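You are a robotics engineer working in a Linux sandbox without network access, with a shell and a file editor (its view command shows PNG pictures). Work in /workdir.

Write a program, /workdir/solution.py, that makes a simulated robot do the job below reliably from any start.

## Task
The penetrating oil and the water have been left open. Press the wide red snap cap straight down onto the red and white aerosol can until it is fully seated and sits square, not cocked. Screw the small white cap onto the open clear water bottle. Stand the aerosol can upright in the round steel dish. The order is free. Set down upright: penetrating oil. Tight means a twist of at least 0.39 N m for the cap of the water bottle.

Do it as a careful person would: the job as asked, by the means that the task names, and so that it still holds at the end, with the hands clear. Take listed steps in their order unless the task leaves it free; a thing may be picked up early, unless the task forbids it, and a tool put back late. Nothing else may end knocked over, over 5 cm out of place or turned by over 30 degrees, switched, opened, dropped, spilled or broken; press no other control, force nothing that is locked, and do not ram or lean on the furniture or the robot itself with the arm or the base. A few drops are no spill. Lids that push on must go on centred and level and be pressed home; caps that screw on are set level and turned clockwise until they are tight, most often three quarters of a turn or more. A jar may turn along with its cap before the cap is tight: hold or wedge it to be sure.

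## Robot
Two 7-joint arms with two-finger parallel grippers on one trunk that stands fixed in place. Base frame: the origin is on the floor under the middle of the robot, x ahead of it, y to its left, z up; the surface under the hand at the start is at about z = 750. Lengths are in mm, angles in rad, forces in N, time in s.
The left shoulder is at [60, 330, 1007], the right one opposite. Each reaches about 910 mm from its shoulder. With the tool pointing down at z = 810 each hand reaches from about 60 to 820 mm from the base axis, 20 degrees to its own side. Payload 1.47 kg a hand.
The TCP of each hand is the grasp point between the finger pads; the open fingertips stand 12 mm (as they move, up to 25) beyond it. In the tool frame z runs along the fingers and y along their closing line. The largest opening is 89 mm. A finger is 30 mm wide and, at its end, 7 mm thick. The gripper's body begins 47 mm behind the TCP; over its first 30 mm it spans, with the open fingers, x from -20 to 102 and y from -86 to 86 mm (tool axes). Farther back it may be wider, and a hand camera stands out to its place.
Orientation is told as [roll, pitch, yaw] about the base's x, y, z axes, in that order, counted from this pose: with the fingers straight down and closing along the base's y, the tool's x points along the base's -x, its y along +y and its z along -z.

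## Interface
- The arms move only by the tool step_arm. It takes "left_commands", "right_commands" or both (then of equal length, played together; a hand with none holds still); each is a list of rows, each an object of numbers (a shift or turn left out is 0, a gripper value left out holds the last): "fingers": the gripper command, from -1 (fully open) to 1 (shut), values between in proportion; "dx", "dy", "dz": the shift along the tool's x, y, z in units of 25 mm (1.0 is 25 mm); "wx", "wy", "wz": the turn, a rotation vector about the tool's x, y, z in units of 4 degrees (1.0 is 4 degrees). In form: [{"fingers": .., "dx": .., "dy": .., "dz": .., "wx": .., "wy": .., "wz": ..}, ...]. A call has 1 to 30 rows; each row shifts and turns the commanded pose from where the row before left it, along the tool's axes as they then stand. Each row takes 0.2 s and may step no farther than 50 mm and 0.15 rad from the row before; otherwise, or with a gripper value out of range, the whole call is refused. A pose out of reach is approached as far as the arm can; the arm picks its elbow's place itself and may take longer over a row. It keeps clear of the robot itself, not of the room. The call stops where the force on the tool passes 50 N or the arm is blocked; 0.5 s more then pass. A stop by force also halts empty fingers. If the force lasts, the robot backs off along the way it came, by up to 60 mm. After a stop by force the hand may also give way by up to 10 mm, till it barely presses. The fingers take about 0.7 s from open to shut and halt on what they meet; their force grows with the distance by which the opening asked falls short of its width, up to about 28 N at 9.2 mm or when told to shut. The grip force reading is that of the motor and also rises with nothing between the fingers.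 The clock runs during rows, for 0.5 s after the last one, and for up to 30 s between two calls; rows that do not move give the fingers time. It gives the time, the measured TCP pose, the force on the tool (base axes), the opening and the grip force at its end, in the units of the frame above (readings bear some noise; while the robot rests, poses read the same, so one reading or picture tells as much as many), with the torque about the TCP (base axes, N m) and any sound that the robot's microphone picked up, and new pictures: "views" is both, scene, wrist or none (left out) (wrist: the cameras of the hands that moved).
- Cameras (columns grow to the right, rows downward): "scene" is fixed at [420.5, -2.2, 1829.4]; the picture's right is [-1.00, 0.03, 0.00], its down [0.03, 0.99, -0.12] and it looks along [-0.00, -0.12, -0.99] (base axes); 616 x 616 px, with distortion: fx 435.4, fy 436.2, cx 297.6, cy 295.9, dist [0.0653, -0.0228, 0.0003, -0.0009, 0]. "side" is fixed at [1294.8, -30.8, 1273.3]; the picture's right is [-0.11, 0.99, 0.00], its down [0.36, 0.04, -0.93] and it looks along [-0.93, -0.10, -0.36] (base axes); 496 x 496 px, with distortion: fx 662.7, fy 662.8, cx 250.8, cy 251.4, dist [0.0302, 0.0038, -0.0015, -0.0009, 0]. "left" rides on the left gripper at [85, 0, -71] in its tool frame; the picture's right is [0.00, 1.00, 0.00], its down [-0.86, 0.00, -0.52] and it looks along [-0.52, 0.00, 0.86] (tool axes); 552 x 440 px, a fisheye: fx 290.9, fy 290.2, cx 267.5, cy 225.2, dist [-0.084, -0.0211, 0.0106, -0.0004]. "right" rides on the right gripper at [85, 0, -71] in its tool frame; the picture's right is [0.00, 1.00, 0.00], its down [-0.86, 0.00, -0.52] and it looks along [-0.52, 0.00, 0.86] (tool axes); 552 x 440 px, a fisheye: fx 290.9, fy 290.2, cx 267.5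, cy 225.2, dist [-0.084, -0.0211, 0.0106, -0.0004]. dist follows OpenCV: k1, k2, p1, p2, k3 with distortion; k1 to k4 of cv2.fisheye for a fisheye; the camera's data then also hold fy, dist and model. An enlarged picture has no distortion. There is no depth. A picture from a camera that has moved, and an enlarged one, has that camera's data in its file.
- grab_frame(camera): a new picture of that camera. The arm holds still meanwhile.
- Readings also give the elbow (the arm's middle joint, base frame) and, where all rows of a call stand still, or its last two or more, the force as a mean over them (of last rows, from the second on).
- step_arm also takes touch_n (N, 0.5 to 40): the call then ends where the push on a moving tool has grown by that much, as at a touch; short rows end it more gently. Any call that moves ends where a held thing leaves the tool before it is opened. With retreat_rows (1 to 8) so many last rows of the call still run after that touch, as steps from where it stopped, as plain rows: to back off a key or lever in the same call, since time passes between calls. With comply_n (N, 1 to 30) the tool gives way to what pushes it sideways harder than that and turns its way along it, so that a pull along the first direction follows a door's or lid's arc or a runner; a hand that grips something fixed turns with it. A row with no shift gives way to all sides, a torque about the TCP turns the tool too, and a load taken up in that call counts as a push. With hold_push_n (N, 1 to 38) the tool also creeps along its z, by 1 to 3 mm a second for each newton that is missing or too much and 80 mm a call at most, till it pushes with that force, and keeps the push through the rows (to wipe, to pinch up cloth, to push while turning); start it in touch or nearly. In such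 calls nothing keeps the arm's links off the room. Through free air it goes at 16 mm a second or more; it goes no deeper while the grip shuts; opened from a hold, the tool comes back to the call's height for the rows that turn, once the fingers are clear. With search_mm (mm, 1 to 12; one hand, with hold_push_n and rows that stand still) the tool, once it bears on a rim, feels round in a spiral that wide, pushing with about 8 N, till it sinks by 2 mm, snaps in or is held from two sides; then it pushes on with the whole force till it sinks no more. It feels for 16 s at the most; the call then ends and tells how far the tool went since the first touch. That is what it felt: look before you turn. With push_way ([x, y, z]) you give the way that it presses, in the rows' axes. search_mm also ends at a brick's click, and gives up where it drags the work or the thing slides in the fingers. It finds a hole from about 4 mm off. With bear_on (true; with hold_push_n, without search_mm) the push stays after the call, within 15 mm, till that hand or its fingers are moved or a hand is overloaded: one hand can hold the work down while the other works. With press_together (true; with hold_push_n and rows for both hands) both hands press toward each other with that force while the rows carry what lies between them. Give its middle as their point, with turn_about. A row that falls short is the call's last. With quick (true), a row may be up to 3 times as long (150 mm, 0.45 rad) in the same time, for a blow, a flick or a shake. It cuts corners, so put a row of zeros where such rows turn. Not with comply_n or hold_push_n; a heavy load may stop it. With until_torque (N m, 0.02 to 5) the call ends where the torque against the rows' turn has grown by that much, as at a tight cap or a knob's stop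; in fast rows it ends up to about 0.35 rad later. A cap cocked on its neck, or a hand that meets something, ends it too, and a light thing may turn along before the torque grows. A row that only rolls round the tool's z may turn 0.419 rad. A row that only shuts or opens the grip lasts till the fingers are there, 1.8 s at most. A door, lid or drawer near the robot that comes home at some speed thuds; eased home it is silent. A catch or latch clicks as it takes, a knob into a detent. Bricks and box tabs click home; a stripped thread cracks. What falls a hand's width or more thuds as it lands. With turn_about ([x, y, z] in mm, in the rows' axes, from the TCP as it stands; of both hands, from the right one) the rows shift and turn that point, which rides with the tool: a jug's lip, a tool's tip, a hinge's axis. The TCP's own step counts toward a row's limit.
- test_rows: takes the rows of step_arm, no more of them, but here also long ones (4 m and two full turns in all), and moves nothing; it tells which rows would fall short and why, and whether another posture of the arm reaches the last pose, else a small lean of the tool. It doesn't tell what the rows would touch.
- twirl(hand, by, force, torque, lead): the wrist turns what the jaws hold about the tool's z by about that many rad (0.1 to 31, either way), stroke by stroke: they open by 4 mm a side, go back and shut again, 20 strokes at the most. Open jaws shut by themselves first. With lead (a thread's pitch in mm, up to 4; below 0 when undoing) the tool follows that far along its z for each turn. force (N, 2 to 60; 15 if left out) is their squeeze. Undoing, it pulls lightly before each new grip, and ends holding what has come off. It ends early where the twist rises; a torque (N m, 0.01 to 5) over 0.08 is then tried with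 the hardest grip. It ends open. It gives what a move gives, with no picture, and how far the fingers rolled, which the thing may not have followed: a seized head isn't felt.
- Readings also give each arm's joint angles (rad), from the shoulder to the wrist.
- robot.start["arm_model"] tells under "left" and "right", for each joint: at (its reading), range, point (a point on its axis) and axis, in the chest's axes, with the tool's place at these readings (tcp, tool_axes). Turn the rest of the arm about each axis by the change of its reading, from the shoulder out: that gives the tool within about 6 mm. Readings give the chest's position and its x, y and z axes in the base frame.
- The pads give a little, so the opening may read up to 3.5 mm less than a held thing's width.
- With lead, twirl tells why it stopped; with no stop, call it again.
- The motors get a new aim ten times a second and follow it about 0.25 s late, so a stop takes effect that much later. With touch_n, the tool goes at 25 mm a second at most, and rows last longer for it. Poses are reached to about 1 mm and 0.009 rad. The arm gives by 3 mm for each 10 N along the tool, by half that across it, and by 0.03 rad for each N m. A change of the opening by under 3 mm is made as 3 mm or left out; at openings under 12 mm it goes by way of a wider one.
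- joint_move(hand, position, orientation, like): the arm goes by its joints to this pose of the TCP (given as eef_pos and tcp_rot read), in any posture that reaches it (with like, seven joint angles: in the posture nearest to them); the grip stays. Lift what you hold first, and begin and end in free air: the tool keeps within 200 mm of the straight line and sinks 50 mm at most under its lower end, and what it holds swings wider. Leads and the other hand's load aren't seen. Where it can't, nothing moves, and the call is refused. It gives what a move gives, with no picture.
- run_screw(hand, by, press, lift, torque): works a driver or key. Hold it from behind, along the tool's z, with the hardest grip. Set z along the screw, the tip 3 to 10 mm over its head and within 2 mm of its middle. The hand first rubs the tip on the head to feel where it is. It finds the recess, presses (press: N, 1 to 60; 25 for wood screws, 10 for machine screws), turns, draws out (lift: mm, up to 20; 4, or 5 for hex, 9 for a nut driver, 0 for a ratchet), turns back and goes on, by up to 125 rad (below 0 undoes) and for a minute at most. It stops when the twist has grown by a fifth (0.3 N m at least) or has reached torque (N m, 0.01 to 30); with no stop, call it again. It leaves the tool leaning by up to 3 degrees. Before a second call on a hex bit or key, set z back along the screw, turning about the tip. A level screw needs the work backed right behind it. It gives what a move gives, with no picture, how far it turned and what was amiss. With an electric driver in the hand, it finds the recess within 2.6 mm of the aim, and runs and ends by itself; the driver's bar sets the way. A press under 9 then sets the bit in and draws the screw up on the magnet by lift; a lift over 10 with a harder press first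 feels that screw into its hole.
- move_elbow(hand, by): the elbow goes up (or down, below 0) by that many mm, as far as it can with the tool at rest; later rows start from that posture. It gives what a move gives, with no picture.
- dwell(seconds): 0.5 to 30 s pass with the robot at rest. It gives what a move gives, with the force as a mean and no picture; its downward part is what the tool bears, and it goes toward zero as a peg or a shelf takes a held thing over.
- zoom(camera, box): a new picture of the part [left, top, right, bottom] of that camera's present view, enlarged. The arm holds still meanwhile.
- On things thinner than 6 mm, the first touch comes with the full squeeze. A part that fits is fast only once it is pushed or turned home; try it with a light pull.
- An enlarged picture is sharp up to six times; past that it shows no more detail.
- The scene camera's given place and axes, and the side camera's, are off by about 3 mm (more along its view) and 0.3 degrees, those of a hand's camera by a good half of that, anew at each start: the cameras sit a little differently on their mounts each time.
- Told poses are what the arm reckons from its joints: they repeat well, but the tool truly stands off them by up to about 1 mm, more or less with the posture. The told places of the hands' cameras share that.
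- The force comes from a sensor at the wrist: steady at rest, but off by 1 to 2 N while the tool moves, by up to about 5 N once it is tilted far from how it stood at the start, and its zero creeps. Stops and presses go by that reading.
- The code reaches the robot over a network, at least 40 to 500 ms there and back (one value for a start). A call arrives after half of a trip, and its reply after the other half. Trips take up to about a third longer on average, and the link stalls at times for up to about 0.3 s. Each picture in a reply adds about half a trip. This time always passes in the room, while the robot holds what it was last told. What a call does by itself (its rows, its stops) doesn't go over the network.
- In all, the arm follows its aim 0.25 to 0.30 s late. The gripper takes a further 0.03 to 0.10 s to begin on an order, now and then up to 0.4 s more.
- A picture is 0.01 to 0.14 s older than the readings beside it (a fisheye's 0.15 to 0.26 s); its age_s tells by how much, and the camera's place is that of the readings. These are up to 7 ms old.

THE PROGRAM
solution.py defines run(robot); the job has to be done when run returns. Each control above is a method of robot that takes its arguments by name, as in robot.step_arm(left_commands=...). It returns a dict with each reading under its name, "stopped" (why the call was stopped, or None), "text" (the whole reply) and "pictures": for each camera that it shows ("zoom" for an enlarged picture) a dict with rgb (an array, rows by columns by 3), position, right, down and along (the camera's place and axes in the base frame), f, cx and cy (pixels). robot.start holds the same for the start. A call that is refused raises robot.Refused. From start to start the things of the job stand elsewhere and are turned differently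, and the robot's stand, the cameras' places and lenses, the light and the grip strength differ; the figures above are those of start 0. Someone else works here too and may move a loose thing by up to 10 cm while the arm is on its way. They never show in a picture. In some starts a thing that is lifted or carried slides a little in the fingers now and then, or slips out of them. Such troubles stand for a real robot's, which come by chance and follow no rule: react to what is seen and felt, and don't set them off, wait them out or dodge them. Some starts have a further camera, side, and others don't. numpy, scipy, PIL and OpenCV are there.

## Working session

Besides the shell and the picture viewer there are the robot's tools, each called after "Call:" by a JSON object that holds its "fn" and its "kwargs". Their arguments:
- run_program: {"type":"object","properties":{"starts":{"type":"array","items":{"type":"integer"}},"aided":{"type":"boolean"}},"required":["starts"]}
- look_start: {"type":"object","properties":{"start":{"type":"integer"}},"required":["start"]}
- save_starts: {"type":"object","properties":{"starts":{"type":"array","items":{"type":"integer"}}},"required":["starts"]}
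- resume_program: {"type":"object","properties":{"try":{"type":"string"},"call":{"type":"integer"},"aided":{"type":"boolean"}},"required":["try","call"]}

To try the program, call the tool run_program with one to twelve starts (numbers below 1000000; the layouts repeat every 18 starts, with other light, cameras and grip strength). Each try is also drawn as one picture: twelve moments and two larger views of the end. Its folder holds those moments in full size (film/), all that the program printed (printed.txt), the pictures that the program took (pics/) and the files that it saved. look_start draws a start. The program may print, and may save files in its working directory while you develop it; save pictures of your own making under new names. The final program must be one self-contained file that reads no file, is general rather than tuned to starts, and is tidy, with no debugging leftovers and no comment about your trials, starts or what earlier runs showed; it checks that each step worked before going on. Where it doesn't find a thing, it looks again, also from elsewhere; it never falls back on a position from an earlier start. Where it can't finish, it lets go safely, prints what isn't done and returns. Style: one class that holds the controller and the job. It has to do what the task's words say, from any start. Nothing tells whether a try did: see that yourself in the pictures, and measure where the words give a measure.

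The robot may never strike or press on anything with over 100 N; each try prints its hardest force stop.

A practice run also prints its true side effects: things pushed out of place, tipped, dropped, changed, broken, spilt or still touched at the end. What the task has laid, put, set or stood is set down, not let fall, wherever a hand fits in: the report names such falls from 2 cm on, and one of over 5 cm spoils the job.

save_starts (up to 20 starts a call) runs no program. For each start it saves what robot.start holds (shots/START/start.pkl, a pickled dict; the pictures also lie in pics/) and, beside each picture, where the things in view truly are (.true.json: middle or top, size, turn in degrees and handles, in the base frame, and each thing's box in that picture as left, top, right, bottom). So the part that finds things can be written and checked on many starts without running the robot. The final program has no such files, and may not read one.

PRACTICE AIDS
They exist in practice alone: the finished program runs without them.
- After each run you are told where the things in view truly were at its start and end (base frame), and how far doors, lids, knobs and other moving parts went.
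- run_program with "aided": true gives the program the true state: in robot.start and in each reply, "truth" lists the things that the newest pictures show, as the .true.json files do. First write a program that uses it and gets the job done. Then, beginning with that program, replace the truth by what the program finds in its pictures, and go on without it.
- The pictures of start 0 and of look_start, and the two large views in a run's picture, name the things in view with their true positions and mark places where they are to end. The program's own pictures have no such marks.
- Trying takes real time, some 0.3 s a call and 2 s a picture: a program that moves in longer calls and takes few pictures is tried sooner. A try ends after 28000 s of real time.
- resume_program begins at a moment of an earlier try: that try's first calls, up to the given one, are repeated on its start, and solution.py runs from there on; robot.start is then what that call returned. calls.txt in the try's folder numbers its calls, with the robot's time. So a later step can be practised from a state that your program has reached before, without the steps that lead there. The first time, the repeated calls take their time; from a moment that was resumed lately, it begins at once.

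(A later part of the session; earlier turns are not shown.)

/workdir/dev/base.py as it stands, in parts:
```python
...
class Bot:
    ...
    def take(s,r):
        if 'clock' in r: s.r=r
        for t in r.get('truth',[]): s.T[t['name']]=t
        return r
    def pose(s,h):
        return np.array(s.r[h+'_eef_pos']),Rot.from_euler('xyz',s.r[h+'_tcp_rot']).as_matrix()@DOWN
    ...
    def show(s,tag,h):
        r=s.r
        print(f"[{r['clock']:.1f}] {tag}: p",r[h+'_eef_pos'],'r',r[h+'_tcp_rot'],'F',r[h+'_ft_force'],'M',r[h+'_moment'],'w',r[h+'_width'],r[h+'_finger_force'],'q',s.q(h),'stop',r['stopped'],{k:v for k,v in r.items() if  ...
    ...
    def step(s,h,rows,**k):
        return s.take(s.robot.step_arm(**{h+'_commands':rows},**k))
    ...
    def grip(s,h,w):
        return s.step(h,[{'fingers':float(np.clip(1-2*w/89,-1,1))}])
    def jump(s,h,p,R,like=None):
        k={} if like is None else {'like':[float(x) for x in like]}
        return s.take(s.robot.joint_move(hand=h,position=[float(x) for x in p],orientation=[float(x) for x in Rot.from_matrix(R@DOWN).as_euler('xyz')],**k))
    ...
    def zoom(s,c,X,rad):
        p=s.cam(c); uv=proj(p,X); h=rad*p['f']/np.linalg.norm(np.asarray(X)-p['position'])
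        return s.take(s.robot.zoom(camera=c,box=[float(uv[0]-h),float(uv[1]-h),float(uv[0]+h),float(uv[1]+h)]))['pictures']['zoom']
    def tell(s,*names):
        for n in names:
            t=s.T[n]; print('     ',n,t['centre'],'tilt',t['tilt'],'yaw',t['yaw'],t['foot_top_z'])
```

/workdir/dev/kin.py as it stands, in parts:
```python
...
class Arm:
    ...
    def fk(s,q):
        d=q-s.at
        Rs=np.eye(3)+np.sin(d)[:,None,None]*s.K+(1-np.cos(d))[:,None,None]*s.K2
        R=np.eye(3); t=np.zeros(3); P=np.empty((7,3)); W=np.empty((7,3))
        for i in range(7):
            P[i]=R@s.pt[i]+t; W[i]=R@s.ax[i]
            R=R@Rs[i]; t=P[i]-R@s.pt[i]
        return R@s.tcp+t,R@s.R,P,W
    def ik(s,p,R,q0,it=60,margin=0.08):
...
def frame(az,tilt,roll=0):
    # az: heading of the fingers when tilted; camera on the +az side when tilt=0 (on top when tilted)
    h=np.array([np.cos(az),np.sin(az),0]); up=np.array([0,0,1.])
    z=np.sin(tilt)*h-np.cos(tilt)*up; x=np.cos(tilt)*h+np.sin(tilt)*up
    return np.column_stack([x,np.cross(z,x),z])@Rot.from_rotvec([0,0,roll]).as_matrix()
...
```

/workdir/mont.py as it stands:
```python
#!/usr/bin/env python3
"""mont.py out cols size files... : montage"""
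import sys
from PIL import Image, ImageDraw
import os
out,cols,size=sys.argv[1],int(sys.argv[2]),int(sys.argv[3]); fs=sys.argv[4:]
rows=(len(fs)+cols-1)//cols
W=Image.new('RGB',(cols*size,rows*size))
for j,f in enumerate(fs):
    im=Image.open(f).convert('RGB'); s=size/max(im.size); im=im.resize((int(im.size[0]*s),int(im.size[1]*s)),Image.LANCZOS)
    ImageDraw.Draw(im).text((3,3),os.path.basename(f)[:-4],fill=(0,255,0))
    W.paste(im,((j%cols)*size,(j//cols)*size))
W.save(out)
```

View /tmp/m.png

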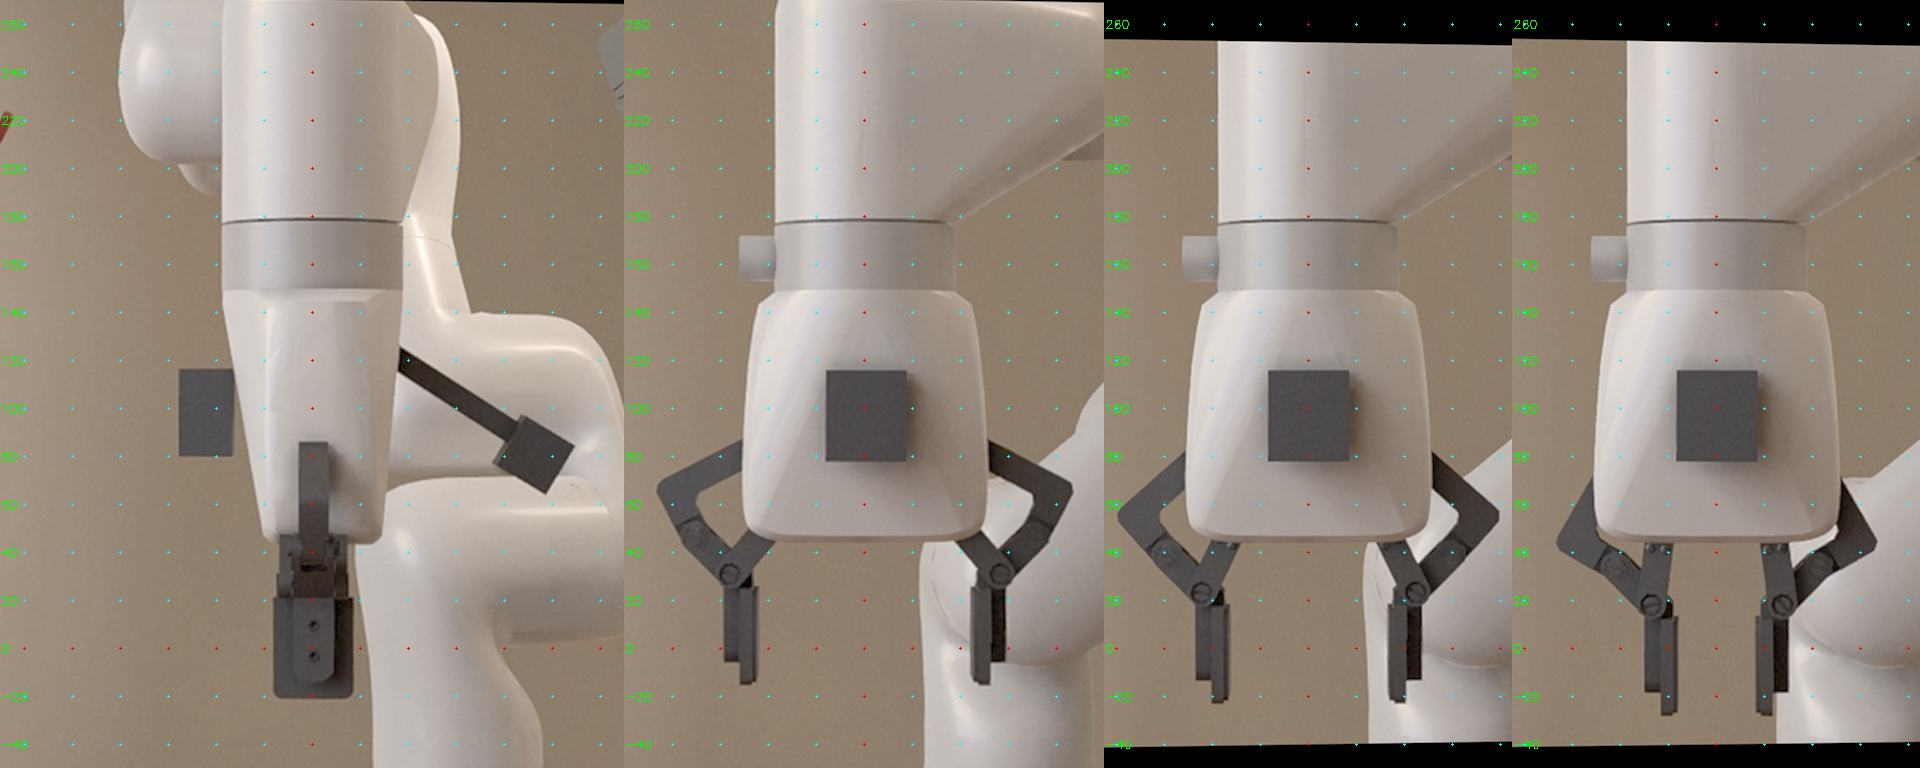

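```bash
cd /workdir
cat > dev/plan.py <<'EOF'
from base import *
from scipy.spatial import cKDTree
def box(lo,hi,step=16):
    ax=[np.linspace(a,b,int(np.ceil((b-a)/step))+1) for a,b in zip(lo,hi)]
    g=np.stack(np.meshgrid(*ax),-1).reshape(-1,3)
    return np.c_[g,np.zeros(len(g))]
def tip(w): return 25.5-13.5*(w/89)**2.8
def hand_pts(w):
    a=w/2; e=tip(w)
    half=np.vstack([box((-15,a,e-40),(15,a+7,e)),[(0,a+9,e-22,8),(0,a+15,e-48,12),(0,42+.4*w,-35-.35*w,10)]])
    return np.vstack([half,half*[1,-1,1,1],box((-21,-46,-75),(21,46,-47),20),box((-56,-17,-118),(-33,17,-82),25),
        [(0,22,-95,31),(0,-22,-95,31),(0,10,-130,38),(0,-10,-130,38),(92,0,-83,20),(60,0,-108,10),(0,0,-170,42),(0,0,-210,40),(0,0,-245,40)]])
def arm_pts(a,q):
    x,R,P,W=a.fk(q)
    sh,el,wr=P[1],P[3],P[5]
    knee=wr+W[4]*np.sign((el-wr)@W[4])*342
    out=[(*(sh+(el-sh)*t),62) for t in (0,.33,.66,1)]+[(*(wr+(knee-wr)*t),52) for t in (0.15,.3,.45,.6,.8,1)]
    out+=[(*(wr+W[5]*t),45) for t in(-25,25)]
    return np.array(out)
def place(pts,p,R):
    return np.c_[pts[:,:3]@R.T+p,pts[:,3]]
def clear_cyl(pts,cyls):
    if not len(cyls): return 1e3
    c=np.asarray(cyls,float)
    dr=np.hypot(pts[:,None,0]-c[:,0],pts[:,None,1]-c[:,1])-c[:,2]; dz=pts[:,None,2]-c[:,3]
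    d=np.where((dr>0)&(dz>0),np.hypot(dr,dz),np.maximum(dr,dz))
    return (d-pts[:,3:]).min()
def clear_pts(A,B):
    return (np.linalg.norm(A[:,None,:3]-B[None,:,:3],axis=2)-A[:,3:]-B[:,3]).min()
def postures(a,p,R,n=14,seed=0):
    rng=np.random.default_rng(seed); out=[]
    for i in range(n):
        q0=np.array([rng.uniform(-1.5,1.5),rng.uniform(-.5,.5),rng.uniform(-1,1),1.7,rng.uniform(-2.5,2.5),rng.uniform(-1,1.6),rng.uniform(-2.5,2.5)])
        q=a.ik(p,R,q0,80,margin=0.15)
        if q is not None: out.append(q)
    return out
if __name__=='__main__':
    s=pickle.load(open('/workdir/shots/0/start.pkl','rb'))
    A={h:Arm(s['arm_model'][h],np.array(s['chest position']),s['chest axes']) for h in('left','right')}
    def best(h,p,az,tilt,roll):
        a=A[h]; R=frame(np.radians(az),np.radians(tilt),roll); res=[]
        for q in postures(a,np.array(p,float),R):
            pts=arm_pts(a,q); x,_,P,W=a.fk(q)
            J=np.vstack([np.cross(W,x-P).T/300,W.T]); sv=np.linalg.svd(J)[1][-1]
            m=np.minimum(q-a.rng[:,0],a.rng[:,1]-q).min()
            c=(pts[:,2]-pts[:,3]).min()-750
            res.append((min(c/80,m/.5,sv/.3),c,m,sv,q))
        if res:
            r=max(res,key=lambda r:r[0]); print(h,p,az,tilt,roll,np.array(r[:4]),r[4])
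    for az in (-90,-60,-30,0):
        for tilt,roll,z in((80,0,845),(68,np.pi,862)): best('left',(448,85,z),az,tilt,roll)
    for az in (-30,0,30,60,90): best('right',(732,-64,845),az,70,0)
    for az in (-30,0,30,60,90,120): best('right',(441,-163,860),az,70,0)
    for az in (-30,0,30,60,90,120): best('right',(273,-110,860),az,70,0)
EOF
cd dev; time python3 plan.py
```

```text
left (448, 85, 845) -90 80 0 [ 1.   79.69  0.5   0.45] [-1.33  1.56  1.23  2.48 -0.2   0.38 -1.72]
left (448, 85, 862) -90 68 3.141592653589793 [  1.51 195.1    0.75   0.46] [ 0.36  0.25 -0.26  2.41  1.51  1.24  0.53]
left (448, 85, 845) -60 80 0 [  0.54 154.3    0.27   0.26] [ 1.22  0.4  -0.96  2.73  2.37  1.5  -2.78]
left (448, 85, 862) -60 68 3.141592653589793 [  0.97 195.1    0.49   0.33] [-0.41  0.04  0.72  2.67  2.21  0.87  0.36]
left (448, 85, 845) -30 80 0 [ 0.3  55.77  0.15  0.3 ] [-1.16 -1.87  2.04  2.77  0.33 -1.38  1.73]
left (448, 85, 862) -30 68 3.141592653589793 [ 0.58 89.51  0.29  0.29] [-1.65 -0.81  2.22  2.82 -0.04 -1.37 -2.48]
left (448, 85, 845) 0 80 0 [ 0.78 82.11  0.39  0.35] [-0.69 -1.63  2.01  2.77  0.2  -0.36  1.75]
left (448, 85, 862) 0 68 3.141592653589793 [  1.02 195.1    0.51   0.37] [ 1.1   0.06 -0.24  2.65 -2.08  0.92 -0.4 ]
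right (732, -64, 845) -30 70 0 [  1.29 156.18   0.87   0.39] [ 0.13  1.02  0.73  1.49 -2.03  1.4   2.18]
right (732, -64, 845) 0 70 0 [  1.22 170.37   0.63   0.37] [ 0.05  0.77  0.5   1.75 -2.42  0.8   2.39]
right (732, -64, 845) 30 70 0 [ 1.21 99.44  0.64  0.36] [-0.46  1.42  1.24  1.84  0.2  -0.77 -1.41]
right (732, -64, 845) 60 70 0 [  1.43 160.35   0.81   0.43] [ 0.69  0.89 -0.64  1.66  2.16  1.14 -2.24]
right (732, -64, 845) 90 70 0 [  0.86 151.71   0.86   0.26] [ 0.42  1.2  -0.69  1.09  1.87  1.64 -2.12]
right (441, -163, 860) -30 70 0 [  0.96 105.32   0.48   0.37] [-0.67 -1.47  1.89  2.68  0.64  0.32  1.26]
right (441, -163, 860) 0 70 0 [ 0.58 75.59  0.29  0.25] [-1.56 -0.68  2.52  2.87  0.81 -1.1   0.51]
right (441, -163, 860) 30 70 0 [  0.41 128.26   0.2    0.28] [ 2.09 -1.6  -1.89  2.95  0.03 -1.39 -1.6 ]
right (441, -163, 860) 60 70 0 [ 0.98 78.16  0.58  0.3 ] [ 1.63 -1.37 -2.01  2.5  -2.47 -0.09  0.64]
right (441, -163, 860) 90 70 0 [  1.25 145.2    0.62   0.46] [-1.51  1.2   1.35  2.54  0.07  0.56 -1.83]
right (441, -163, 860) 120 70 0 [  1.37 156.57   0.94   0.41] [-1.14  1.12  1.22  2.07  0.07  1.19 -1.98]
right (273, -110, 860) -30 70 0 [  0.77 115.92   0.39   0.48] [ 0.02 -1.64  1.83  2.65  0.63  1.03  1.43]
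right (273, -110, 860) 0 70 0 [ 0.87 77.5   0.44  0.27] [-0.52 -0.79  2.44  2.72  2.04 -0.69 -0.02]
right (273, -110, 860) 30 70 0 [ 0.3  79.53  0.15  0.27] [ 0.33 -1.41  2.26  3.    2.9   0.12 -0.7 ]
right (273, -110, 860) 90 70 0 [  0.35 195.1    0.17   0.21] [-0.81 -0.31  0.9   2.98  1.59  1.45 -2.77]
right (273, -110, 860) 120 70 0 [  0.9  166.15   0.45   0.38] [-1.44  0.94  1.41  2.71  0.24  0.86 -2.11]
real	0m3.392s
user	0m3.235s
sys	0m0.138s
```

```bash
cd /workdir; cat > solution.py <<'EOF'
import sys; sys.path.insert(0,'/workdir/dev')
from plan import *
CAP='cap of the water bottle'; BOT='bottle of water'
def run(robot):
    b=Bot(robot); h='right'; g='left'
    c=np.array(b.T[CAP]['centre'][:2]); B=np.array(b.T[BOT]['centre'][:2])
    R=frame(np.radians(-25),0)
    q=b.arm[h].ik(np.r_[c,1000],R,[0.6,0,0,1.5,0,1.5,0.5])
    b.jump(h,np.r_[c,1000],R,q); b.show('hover',h); print(q)
    b.grip(h,50)
    b.go(h,np.r_[c,777.5],R); b.show('down',h); print(b.arm[h].ik(np.r_[c,777.5],R,q))
    b.take(robot.grab_frame(camera=h))
    b.grip(h,0); b.show('grip',h); b.tell(CAP)
    b.take(robot.grab_frame(camera=h))
    b.go(h,np.r_[c,1020],R); b.show('up',h); b.tell(CAP)
    b.take(robot.grab_frame(camera=h))
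    Rg=frame(np.radians(-90),np.radians(68),np.pi); P=np.r_[B,862]
    q=b.arm[g].ik(P,Rg,[0.36,0.25,-0.26,2.41,1.51,1.24,0.53])
    pre=P+[0,70,0]; q1=b.arm[g].ik(pre,Rg,q); q2=b.arm[g].ik(pre+[0,0,200],Rg,q1)
    b.jump(g,pre+[0,0,200],Rg,q2); b.show('hold hover',g); print(q2)
    b.go(g,pre,Rg); b.show('pre',g); print(q1)
    b.take(robot.grab_frame(camera=g))
    b.go(g,P,Rg,step=12); b.show('at',g); print(q)
    b.take(robot.grab_frame(camera=g))
    for w in (68,64,61,58,55,0):
        b.grip(g,w); b.show('grip %d'%w,g); b.tell(BOT)
    b.take(robot.grab_frame(camera=g))
    R=frame(np.radians(150),0)
    q=b.arm[h].ik(np.r_[B,1020],R,[0.8,0,0,1.5,0,1.5,-1.8]); print(q)
    b.jump(h,np.r_[B,1020],R,q); b.show('over',h)
    b.go(h,np.r_[B,975],R); b.show('over',h); b.tell(CAP,BOT)
    b.take(robot.grab_frame(camera=h))
    b.zoom('side',np.r_[B,930],150)
EOF
```

```text
(no output)
```

Call:
{"fn": "run_program", "kwargs": {"starts": [5], "aided": true}}

```text
start 5: the program ran to its end; ended at 39 s after 24 calls; force stops 0; side effects: water bottle is still touched; water bottle/cap is still touched; picture: runs/004_start5/film.png
truly, at the start (base frame, mm): penetrating oil can middle [732.0, -64.0, 831.0], turned 156.0 degrees; bottle of water middle [448.0, 85.0, 844.0], turned -24.0 degrees; nipple dish top [441.0, -163.0, 764.0], turned 27.0 degrees; steel parts dish middle [441.0, -163.0, 771.0], turned 27.0 degrees; lid middle [620.0, -90.0, 773.0], turned -90.0 degrees; spanner middle [635.0, -250.0, 754.0], turned -78.0 degrees; cap of the water bottle middle [560.0, 30.0, 758.0], turned -90.0 degrees
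truly, at the end (base frame, mm): penetrating oil can middle [732.0, -64.0, 831.0], turned 156.0 degrees; bottle of water middle [448.0, 84.0, 844.0], turned -24.0 degrees; nipple dish top [441.0, -163.0, 764.0], turned 27.0 degrees; cap of the water bottle middle [445.0, 86.0, 963.0], turned 86.0 degrees; lid middle [620.0, -90.0, 773.0], turned -90.0 degrees; steel parts dish middle [441.0, -163.0, 771.0], turned 27.0 degrees; spoke nipple middle [694.0, 326.0, 878.0], turned 31.0 degrees; spoke nipple middle [719.0, 300.0, 875.0], turned 34.0 degrees; spoke nipple middle [675.0, 356.0, 878.0], turned 32.0 degrees; spoke nipple middle [748.0, 281.0, 870.0], turned 22.0 degrees; spoke nipple middle [780.0, 268.0, 863.0], turned 40.0 degrees; spanner middle [635.0, -250.0, 754.0], turned -78.0 degrees; spoke 7 anticlockwise of the valve hole middle [765.0, 342.0, 842.0], turned to 0.0 degrees (shut 0.0, open 25.0); spoke 6 anticlockwise of the valve hole middle [756.0, 359.0, 867.0], turned to -0.0 degrees (shut 0.0, open 25.0); axle nut middle [740.0, -185.0, 754.0], turned -90.0 degrees; spoke 5 anticlockwise of the valve hole middle [724.0, 392.0, 842.0], turned to 0.0 degrees (shut 0.0, open 25.0)
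truly, parts that move: spoke 8 anticlockwise of the valve hole turns from 0 (shut) to 25 (open) degrees: 0 at the start, 0 to 0 on the way, 0 at the end; spoke 6 anticlockwise of the valve hole turns from 0 (shut) to 25 (open) degrees: -0 at the start, -0 to -0 on the way, -0 at the end; spoke 7 anticlockwise of the valve hole turns from 0 (shut) to 25 (open) degrees: 0 at the start, 0 to 0 on the way, 0 at the end; spoke 9 anticlockwise of the valve hole turns from 0 (shut) to 25 (open) degrees: 0 at the start, 0 to 0 on the way, 0 at the end; spoke 5 anticlockwise of the valve hole turns from 0 (shut) to 25 (open) degrees: 0 at the start, 0 to 0 on the way, 0 at the end; spoke 3 anticlockwise of the valve hole turns from 0 (shut) to 25 (open) degrees: -0 at the start, -0 to -0 on the way, -0 at the end
9  1.04]
[20.6] pre: p [448.6, 154.5, 861.5] r [0.017, -1.191, -1.592] F [-0.7, -0.8, 0.1] M [0.07, -0.05, 0.09] w 88.7 0.1 q [ 0.28  0.26 -0.38  2.4   1.36  1.36  0.49] stop None {}
[ 0.26  0.25 -0.35  2.4   1.35  1.35  0.5 ]
[22.9] at: p [448.2, 85.1, 861.8] r [0.009, -1.178, -1.576] F [-0.7, -0.8, -0.1] M [0.03, -0.05, 0.09] w 88.7 0.0 q [ 0.38  0.24 -0.27  2.41  1.51  1.23  0.53] stop None {}
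[ 0.36  0.25 -0.26  2.41  1.51  1.24  0.53]
[24.5] grip 68: p [448.1, 85.2, 861.8] r [-0.016, -1.18, -1.553] F [-1.0, -0.7, 0.2] M [0.06, -0.06, 0.14] w 68.0 0.0 q [ 0.38  0.24 -0.27  2.41  1.51  1.23  0.54] stop None {}
      bottle of water [448.0, 85.0, 844.0] tilt 0 yaw -24.0 [750.0, 938.0]
[26.0] grip 64: p [448.1, 85.2, 861.8] r [-0.016, -1.18, -1.553] F [-1.0, -0.8, 0.3] M [0.08, -0.06, 0.14] w 64.0 0.0 q [ 0.38  0.24 -0.27  2.41  1.51  1.23  0.54] stop None {}
      bottle of water [448.0, 85.0, 844.0] tilt 0 yaw -24.0 [750.0, 938.0]
[27.5] grip 61: p [448.0, 85.2, 861.8] r [-0.016, -1.18, -1.553] F [-1.2, -0.7, 0.2] M [0.05, -0.06, 0.12] w 61.2 0.5 q [ 0.38  0.24 -0.27  2.41  1.51  1.23  0.54] stop None {}
      bottle of water [448.0, 85.0, 844.0] tilt 0 yaw -24.0 [750.0, 938.0]
[28.7] grip 58: p [448.0, 85.4, 861.9] r [-0.014, -1.182, -1.554] F [-1.2, -0.4, 0.4] M [0.05, -0.08, 0.13] w 60.0 9.3 q [ 0.38  0.24 -0.27  2.41  1.51  1.23  0.54] stop None {}
      bottle of water [448.0, 85.0, 844.0] tilt 0 yaw -24.0 [750.0, 938.0]
[30.6] grip 55: p [448.0, 85.5, 861.9] r [-0.014, -1.182, -1.554] F [-1.1, -0.5, 0.6] M [0.09, -0.12, 0.14] w 59.3 16.8 q [ 0.38  0.24 -0.27  2.41  1.51  1.23  0.54] stop None {}
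      bottle of water [448.0, 85.0, 844.0] tilt 0 yaw -24.0 [750.0, 938.0]
[32.1] grip 0: p [447.8, 85.6, 861.9] r [-0.013, -1.182, -1.555] F [-1.2, -0.3, 0.7] M [0.1, -0.07, 0.12] w 58.3 26.0 q [ 0.38  0.24 -0.27  2.41  1.51  1.23  0.54] stop None {}
      bottle of water [448.0, 85.0, 844.0] tilt 0 yaw -24.0 [750.0, 938.0]
[ 0.81  0.32  0.01  1.48 -0.    1.34 -1.8 ]
[36.6] over: p [448.1, 85.0, 1019.6] r [0.002, -0.002, -0.527] F [0.0, 0.0, 0.1] M [0.0, 0.01, 0.0] w 31.5 28.2 q [ 0.73  0.32  0.1   1.49 -0.03  1.34 -1.77] stop None {}
[37.8] over: p [447.5, 84.9, 976.3] r [0.0, 0.005, -0.519] F [0.1, -0.1, 0.0] M [0.01, 0.01, 0.0] w 31.5 28.1 q [ 0.78  0.33  0.05  1.59 -0.01  1.22 -1.8 ] stop None {}
      cap of the water bottle [445.0, 87.0, 963.0] tilt 0 yaw 86.0 [955.0, 971.0]
      bottle of water [448.0, 84.0, 844.0] tilt 0 yaw -24.0 [750.0, 938.0]
```

```bash
cd /workdir; head -14 runs/004_start5/printed.txt | cut -c1-250; ./mont.py /tmp/m.png 4 450 $(ls runs/004_start5/pics/*.png | grep -v 000_)
```

```text
[4.8] hover: p [560.2, 29.7, 999.7] r [-0.002, 0.002, 2.705] F [0.2, 0.0, 0.1] M [0.0, 0.03, 0.0] w 88.7 0.1 q [ 0.64  0.51 -0.02  1.26  0.01  1.37  1.05] stop None {}
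[ 0.63  0.51 -0.01  1.25  0.    1.38  1.06]
[8.5] down: p [559.7, 30.5, 777.4] r [0.001, 0.0, 2.705] F [0.3, 0.2, 0.3] M [-0.03, 0.04, 0.0] w 50.0 0.0 q [ 0.64  0.72 -0.01  1.57  0.01  0.85  1.05] stop None {}
[ 0.63  0.72 -0.    1.58  0.    0.85  1.06]
[10.1] grip: p [559.4, 30.2, 777.5] r [0.001, 0.0, 2.705] F [0.3, 0.2, 0.2] M [-0.04, 0.04, 0.0] w 31.5 27.5 q [ 0.64  0.72 -0.01  1.58  0.01  0.85  1.05] stop None {}
      cap of the water bottle [560.0, 31.0, 758.0] tilt 0 yaw -90.0 [750.0, 766.0]
[13.2] up: p [560.4, 29.8, 1019.3] r [0.003, -0.002, 2.707] F [0.0, -0.3, -0.6] M [0.04, 0.0, 0.0] w 31.5 28.0 q [ 0.63  0.52 -0.01  1.18  0.01  1.44  1.06] stop None {}
      cap of the water bottle [561.0, 30.0, 1002.0] tilt 0 yaw -90.0 [994.0, 1010.0]
[18.4] hold hover: p [448.4, 155.6, 1062.1] r [-0.012, -1.187, -1.559] F [-0.5, -0.8, -0.2] M [0.02, -0.03, 0.07] w 88.7 0.1 q [ 0.31 -0.22 -0.39  2.33  1.13  1.4   1.05] stop None {}
[ 0.3  -0.22 -0.38  2.33  1.13  1.39  1.04]
[20.6] pre: p [448.6, 154.5, 861.5] r [0.017, -1.191, -1.592] F [-0.7, -0.8, 0.1] M [0.07, -0.05, 0.09] w 88.7 0.1 q [ 0.28  0.26 -0.38  2.4   1.36  1.36  0.49] stop None {}
[ 0.26  0.25 -0.35  2.4   1.35  1.35  0.5 ]
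[22.9] at: p [448.2, 85.1, 861.8] r [0.009, -1.178, -1.576] F [-0.7, -0.8, -0.1] M [0.03, -0.05, 0.09] w 88.7 0.0 q [ 0.38  0.24 -0.27  2.41  1.51  1.23  0.53] stop None {}
[ 0.36  0.25 -0.26  2.41  1.51  1.24  0.53]
```

View /tmp/m.png

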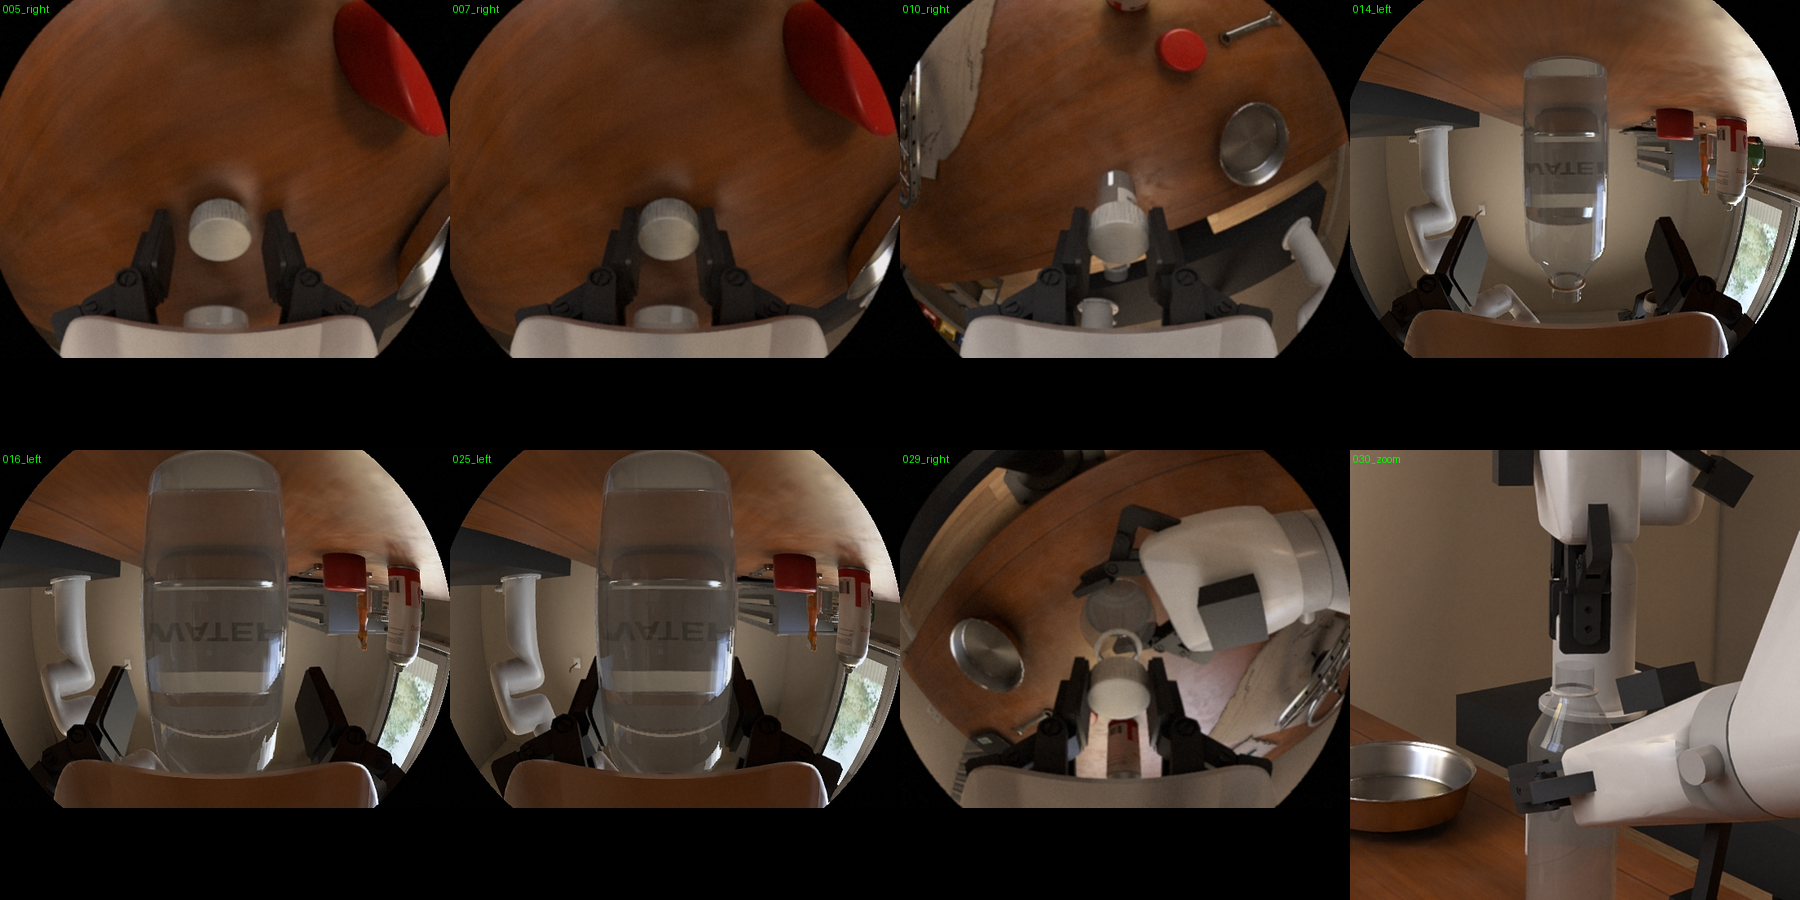

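```bash
cd /workdir; cat > solution.py <<'EOF'
import sys; sys.path.insert(0,'/workdir/dev')
from plan import *
CAP='cap of the water bottle'; BOT='bottle of water'
def run(robot):
    b=Bot(robot); h='right'; g='left'
    def rel(tag):
        x,R=b.pose(h); print(f"[{b.r['clock']}]",tag,'cap in tool',R.T@(np.array(b.T[CAP]['centre'])-x),b.T[CAP]['tilt'],b.r['right_width'],b.r['right_finger_force'])
    c=np.array(b.T[CAP]['centre'][:2]); B=np.array(b.T[BOT]['centre'][:2])
    R=frame(np.radians(-25),0)
    q=b.arm[h].ik(np.r_[c,1000],R,[0.6,0,0,1.5,0,1.5,0.5])
    b.jump(h,np.r_[c,1000],R,q)
    b.grip(h,50)
    b.go(h,np.r_[c,777.5],R); rel('down')
    b.grip(h,0); rel('grip')
    for z in (790,810,850,900,1000):
        b.go(h,np.r_[c,z],R); rel('up %d'%z)
    for i in range(4):
        b.take(robot.dwell(seconds=5)); rel('dwell')
    for i in range(4):
        b.go(h,np.r_[c+[0,-100*(1-i%2)],1000],R); rel('carry')
    b.go(h,np.r_[c,900],R); rel('down')
    b.go(h,np.r_[c,1000],R); rel('up')
    b.go(h,np.r_[c,1000],frame(1.5,0)); rel('turn')
    b.go(h,np.r_[c,1000],R); rel('turn')
    b.jump(h,np.r_[c,1000],frame(1.5,0)); rel('jump')
    b.jump(h,np.r_[c,1000],R); rel('jump')
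EOF
```

```text
(no output)
```

Call:
{"fn": "run_program", "kwargs": {"starts": [5,23], "aided": true}}

```text
start 5: the program ran to its end; ended at 63 s after 23 calls; force stops 0; side effects: water bottle/cap is still touched; picture: runs/005_start5/film.png
truly, at the start (base frame, mm): penetrating oil can middle [732.0, -64.0, 831.0], turned 156.0 degrees; bottle of water middle [448.0, 85.0, 844.0], turned -24.0 degrees; nipple dish top [441.0, -163.0, 764.0], turned 27.0 degrees; steel parts dish middle [441.0, -163.0, 771.0], turned 27.0 degrees; lid middle [620.0, -90.0, 773.0], turned -90.0 degrees; spanner middle [635.0, -250.0, 754.0], turned -78.0 degrees; cap of the water bottle middle [560.0, 30.0, 758.0], turned -90.0 degrees
truly, at the end (base frame, mm): penetrating oil can middle [732.0, -64.0, 831.0], turned 156.0 degrees; bottle of water middle [448.0, 85.0, 844.0], turned -24.0 degrees; nipple dish top [441.0, -163.0, 764.0], turned 27.0 degrees; cap of the water bottle middle [561.0, 30.0, 981.0], turned -89.0 degrees; lid middle [620.0, -90.0, 773.0], turned -90.0 degrees; steel parts dish middle [441.0, -163.0, 771.0], turned 27.0 degrees; spoke nipple middle [719.0, 300.0, 875.0], turned 34.0 degrees; spoke nipple middle [748.0, 281.0, 870.0], turned 22.0 degrees; spoke nipple middle [694.0, 326.0, 878.0], turned 31.0 degrees; spoke nipple middle [780.0, 268.0, 863.0], turned 40.0 degrees; spoke nipple middle [675.0, 356.0, 878.0], turned 32.0 degrees; axle nut middle [740.0, -185.0, 754.0], turned -90.0 degrees; spanner middle [635.0, -250.0, 754.0], turned -78.0 degrees; spoke 8 anticlockwise of the valve hole middle [769.0, 349.0, 868.0], turned to 0.0 degrees (shut 0.0, open 25.0); spoke 6 anticlockwise of the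 valve hole middle [756.0, 359.0, 867.0], turned to -0.0 degrees (shut 0.0, open 25.0); spoke 7 anticlockwise of the valve hole middle [765.0, 342.0, 842.0], turned to 0.0 degrees (shut 0.0, open 25.0)
truly, parts that move: spoke 8 anticlockwise of the valve hole turns from 0 (shut) to 25 (open) degrees: 0 at the start, 0 to 0 on the way, 0 at the end; spoke 6 anticlockwise of the valve hole turns from 0 (shut) to 25 (open) degrees: -0 at the start, -0 to -0 on the way, -0 at the end; spoke 7 anticlockwise of the valve hole turns from 0 (shut) to 25 (open) degrees: 0 at the start, 0 to 0 on the way, 0 at the end; spoke 9 anticlockwise of the valve hole turns from 0 (shut) to 25 (open) degrees: 0 at the start, 0 to 0 on the way, 0 at the end
[8.7] down cap in tool [ 0.6  -0.97 19.7 ] 0 50.0 0.1
[10.1] grip cap in tool [ 0.56 -0.93 19.8 ] 0 31.5 27.9
[11.2] up 790 cap in tool [ 0.25 -1.02 19.9 ] 0 31.5 28.1
[12.2] up 810 cap in tool [ 0.27 -0.26 20.  ] 0 31.5 28.0
[13.4] up 850 cap in tool [ 0.45  0.14 19.8 ] 0 31.5 28.1
[14.6] up 900 cap in tool [ 0.15 -0.75 19.9 ] 0 31.5 27.9
[16.2] up 1000 cap in tool [ 0.27 -0.26 19.8 ] 0 31.5 28.1
[21.9] dwell cap in tool [ 1.08 -0.51 19.3 ] 0 31.5 28.1
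[27.7] dwell cap in tool [ 1.09 -0.51 19.3 ] 0 31.5 28.2
[33.4] dwell cap in tool [ 0.99 -0.47 19.3 ] 0 31.5 28.4
[39.2] dwell cap in tool [ 1.09 -0.51 19.3 ] 0 31.5 28.0
[40.9] carry cap in tool [ 0.7  -0.65 19.6 ] 0 31.5 28.3
[42.4] carry cap in tool [ 0.89 -0.96 19.71] 0 31.5 27.8
[44.0] carry cap in tool [ 0.48 -0.92 19.79] 0 31.5 27.5
[45.6] carry cap in tool [-0.42 -0.95 19.5 ] 0 31.5 27.8
[47.1] down cap in tool [ 0.78 -0.24 19.3 ] 0 31.5 28.2
[48.8] up cap in tool [ 0.82 -0.68 19.3 ] 0 31.5 27.8
[53.1] turn cap in tool [ 2.79 -0.47 19.5 ] 0 31.5 28.0
[57.3] turn cap in tool [ 0.8  -0.68 20.  ] 0 31.5 27.9
[60.3] jump cap in tool [ 2.12 -1.09 19.9 ] 0 31.5 27.8
[63.1] jump cap in tool [ 0.05 -0.22 19.4 ] 0 31.5 27.5

start 23: the program ran to its end; ended at 60 s after 23 calls; force stops 0; side effects: water bottle/cap is still touched; picture: runs/005_start23/film.png
truly, at the start (base frame, mm): penetrating oil can middle [732.0, -64.0, 831.0], turned 156.0 degrees; bottle of water middle [448.0, 85.0, 844.0], turned -24.0 degrees; nipple dish top [441.0, -163.0, 764.0], turned 27.0 degrees; steel parts dish middle [441.0, -163.0, 771.0], turned 27.0 degrees; lid middle [620.0, -90.0, 773.0], turned -90.0 degrees; spanner middle [635.0, -250.0, 754.0], turned -78.0 degrees; cap of the water bottle middle [560.0, 30.0, 758.0], turned -90.0 degrees; axle nut middle [740.0, -185.0, 754.0], turned -90.0 degrees
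truly, at the end (base frame, mm): penetrating oil can middle [732.0, -64.0, 831.0], turned 156.0 degrees; bottle of water middle [448.0, 85.0, 844.0], turned -24.0 degrees; nipple dish top [441.0, -163.0, 764.0], turned 27.0 degrees; cap of the water bottle middle [560.0, 30.0, 980.0], turned -90.0 degrees; lid middle [620.0, -90.0, 773.0], turned -90.0 degrees; steel parts dish middle [441.0, -163.0, 771.0], turned 27.0 degrees; spoke nipple middle [719.0, 300.0, 875.0], turned 34.0 degrees; spoke nipple middle [748.0, 281.0, 870.0], turned 22.0 degrees; spoke nipple middle [780.0, 268.0, 863.0], turned 40.0 degrees; axle nut middle [740.0, -185.0, 754.0], turned -90.0 degrees; spanner middle [635.0, -250.0, 754.0], turned -78.0 degrees; spoke 8 anticlockwise of the valve hole middle [769.0, 349.0, 868.0], turned to 0.0 degrees (shut 0.0, open 25.0); spoke 6 anticlockwise of the valve hole middle [756.0, 359.0, 867.0], turned to -0.0 degrees (shut 0.0, open 25.0); spoke 7 anticlockwise of the valve hole middle [765.0, 342.0, 842.0], turned to 0.0 degrees (shut 0.0, open 25.0); spoke 9 anticlockwise of the valve hole middle [778.0, 334.0, 836.0], turned to 0.0 degrees (shut 0.0, open 25.0); spoke 5 anticlockwise of the valve hole middle [724.0, 392.0, 842.0], turned to 0.0 degrees (shut 0.0, open 25.0)
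truly, parts that move: spoke 8 anticlockwise of the valve hole turns from 0 (shut) to 25 (open) degrees: 0 at the start, 0 to 0 on the way, 0 at the end; spoke 6 anticlockwise of the valve hole turns from 0 (shut) to 25 (open) degrees: -0 at the start, -0 to -0 on the way, -0 at the end; spoke 7 anticlockwise of the valve hole turns from 0 (shut) to 25 (open) degrees: 0 at the start, 0 to 0 on the way, 0 at the end; spoke 9 anticlockwise of the valve hole turns from 0 (shut) to 25 (open) degrees: 0 at the start, 0 to 0 on the way, 0 at the end; spoke 5 anticlockwise of the valve hole turns from 0 (shut) to 25 (open) degrees: 0 at the start, 0 to 0 on the way, 0 at the end; spoke 10 anticlockwise of the valve hole turns from 0 (shut) to 25 (open) degrees: 0 at the start, 0 to 0 on the way, 0 at the end
[8.4] down cap in tool [ 0.24 -0.44 19.8 ] 0 50.0 0.0
[9.4] grip cap in tool [ 0.24 -0.44 20.  ] 0 31.6 28.3
[10.3] up 790 cap in tool [-0.04 -0.09 19.9 ] 0 31.6 27.7
[11.3] up 810 cap in tool [ 0.42 -0.75 19.8 ] 0 31.6 27.5
[12.3] up 850 cap in tool [-0.42 -0.26 20.  ] 0 31.6 27.5
[13.3] up 900 cap in tool [ 0.16 -0.19 19.4 ] 0 31.6 27.8
[14.8] up 1000 cap in tool [-0.51 -0.21 19.5 ] 0 31.6 27.9
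[20.4] dwell cap in tool [-0.57  0.39 19.9 ] 0 31.6 28.2
[25.9] dwell cap in tool [ 0.33 -0.04 19.9 ] 0 31.6 28.2
[31.6] dwell cap in tool [-0.57  0.39 19.9 ] 0 31.6 27.9
[37.1] dwell cap in tool [-0.57  0.39 19.9 ] 0 31.6 28.3
[38.8] carry cap in tool [-0.44 -0.2  20.  ] 0 31.6 27.6
[40.2] carry cap in tool [ 0.09  0.31 19.7 ] 0 31.6 28.2
[41.7] carry cap in tool [-0.3  -0.37 19.9 ] 0 31.6 28.2
[43.1] carry cap in tool [-0.15 -0.05 19.2 ] 0 31.6 27.8
[44.5] down cap in tool [ 0.43  0.41 19.5 ] 0 31.6 27.8
[46.0] up cap in tool [-0.17  0.2  19.1 ] 0 31.6 28.2
[50.0] turn cap in tool [-0.69  0.92 19.6 ] 0 31.6 27.6
[54.1] turn cap in tool [-0.62 -0.24 19.6 ] 0 31.6 27.7
[56.9] jump cap in tool [-1.27  0.83 19.9 ] 0 31.6 27.9
[59.5] jump cap in tool [ 0.25  0.22 20.2 ] 0 31.6 28.0
```

```bash
cd /workdir; cat > solution.py <<'EOF'
import sys; sys.path.insert(0,'/workdir/dev')
from plan import *
CAP='cap of the water bottle'; BOT='bottle of water'
def run(robot):
    b=Bot(robot); h='right'; g='left'
    b.pics=pickle.load(open('/workdir/shots/5/start.pkl','rb'))['pictures']
    b.step(h,[{}])
    def log(tag):
        r=b.r; t=b.T[CAP]; print(f"[{r['clock']}]",tag,r[h+'_eef_pos'],r[h+'_tcp_rot'],'F',r[h+'_ft_force'],'M',r[h+'_moment'],'LM',r[g+'_moment'][2],'cap',t['centre'],t['tilt'],t['yaw'],'bot',b.T[BOT]['centre'][:2],b.T[BOT]['yaw'],r['stopped'],{k:v for k,v in r.items() if k not in('text','truth','pictures','stopped','clock') and not k.startswith(('left_','right_','chest')) and 'joints allow' not in k})
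    x,R=b.pose(h); B=np.array(b.T[BOT]['centre'][:2])
    d=np.r_[B-b.T[CAP]['centre'][:2],0]
    b.go(h,x+d-[0,0,10]); log('centred')
    b.step(h,[{'dz':0.08}]*15,touch_n=4); log('touch')
    b.zoom('side',np.r_[B,930],50)
    b.step(h,[{}]*4,hold_push_n=6); log('push')
    for i in range(10):
        r=b.step(h,[{'wz':1.5}]*4,hold_push_n=6,until_torque=0.5); log('turn')
        if r['stopped']: break
    b.zoom('side',np.r_[B,930],50)
    print(r['text'])
EOF
```

```text
(no output)
```

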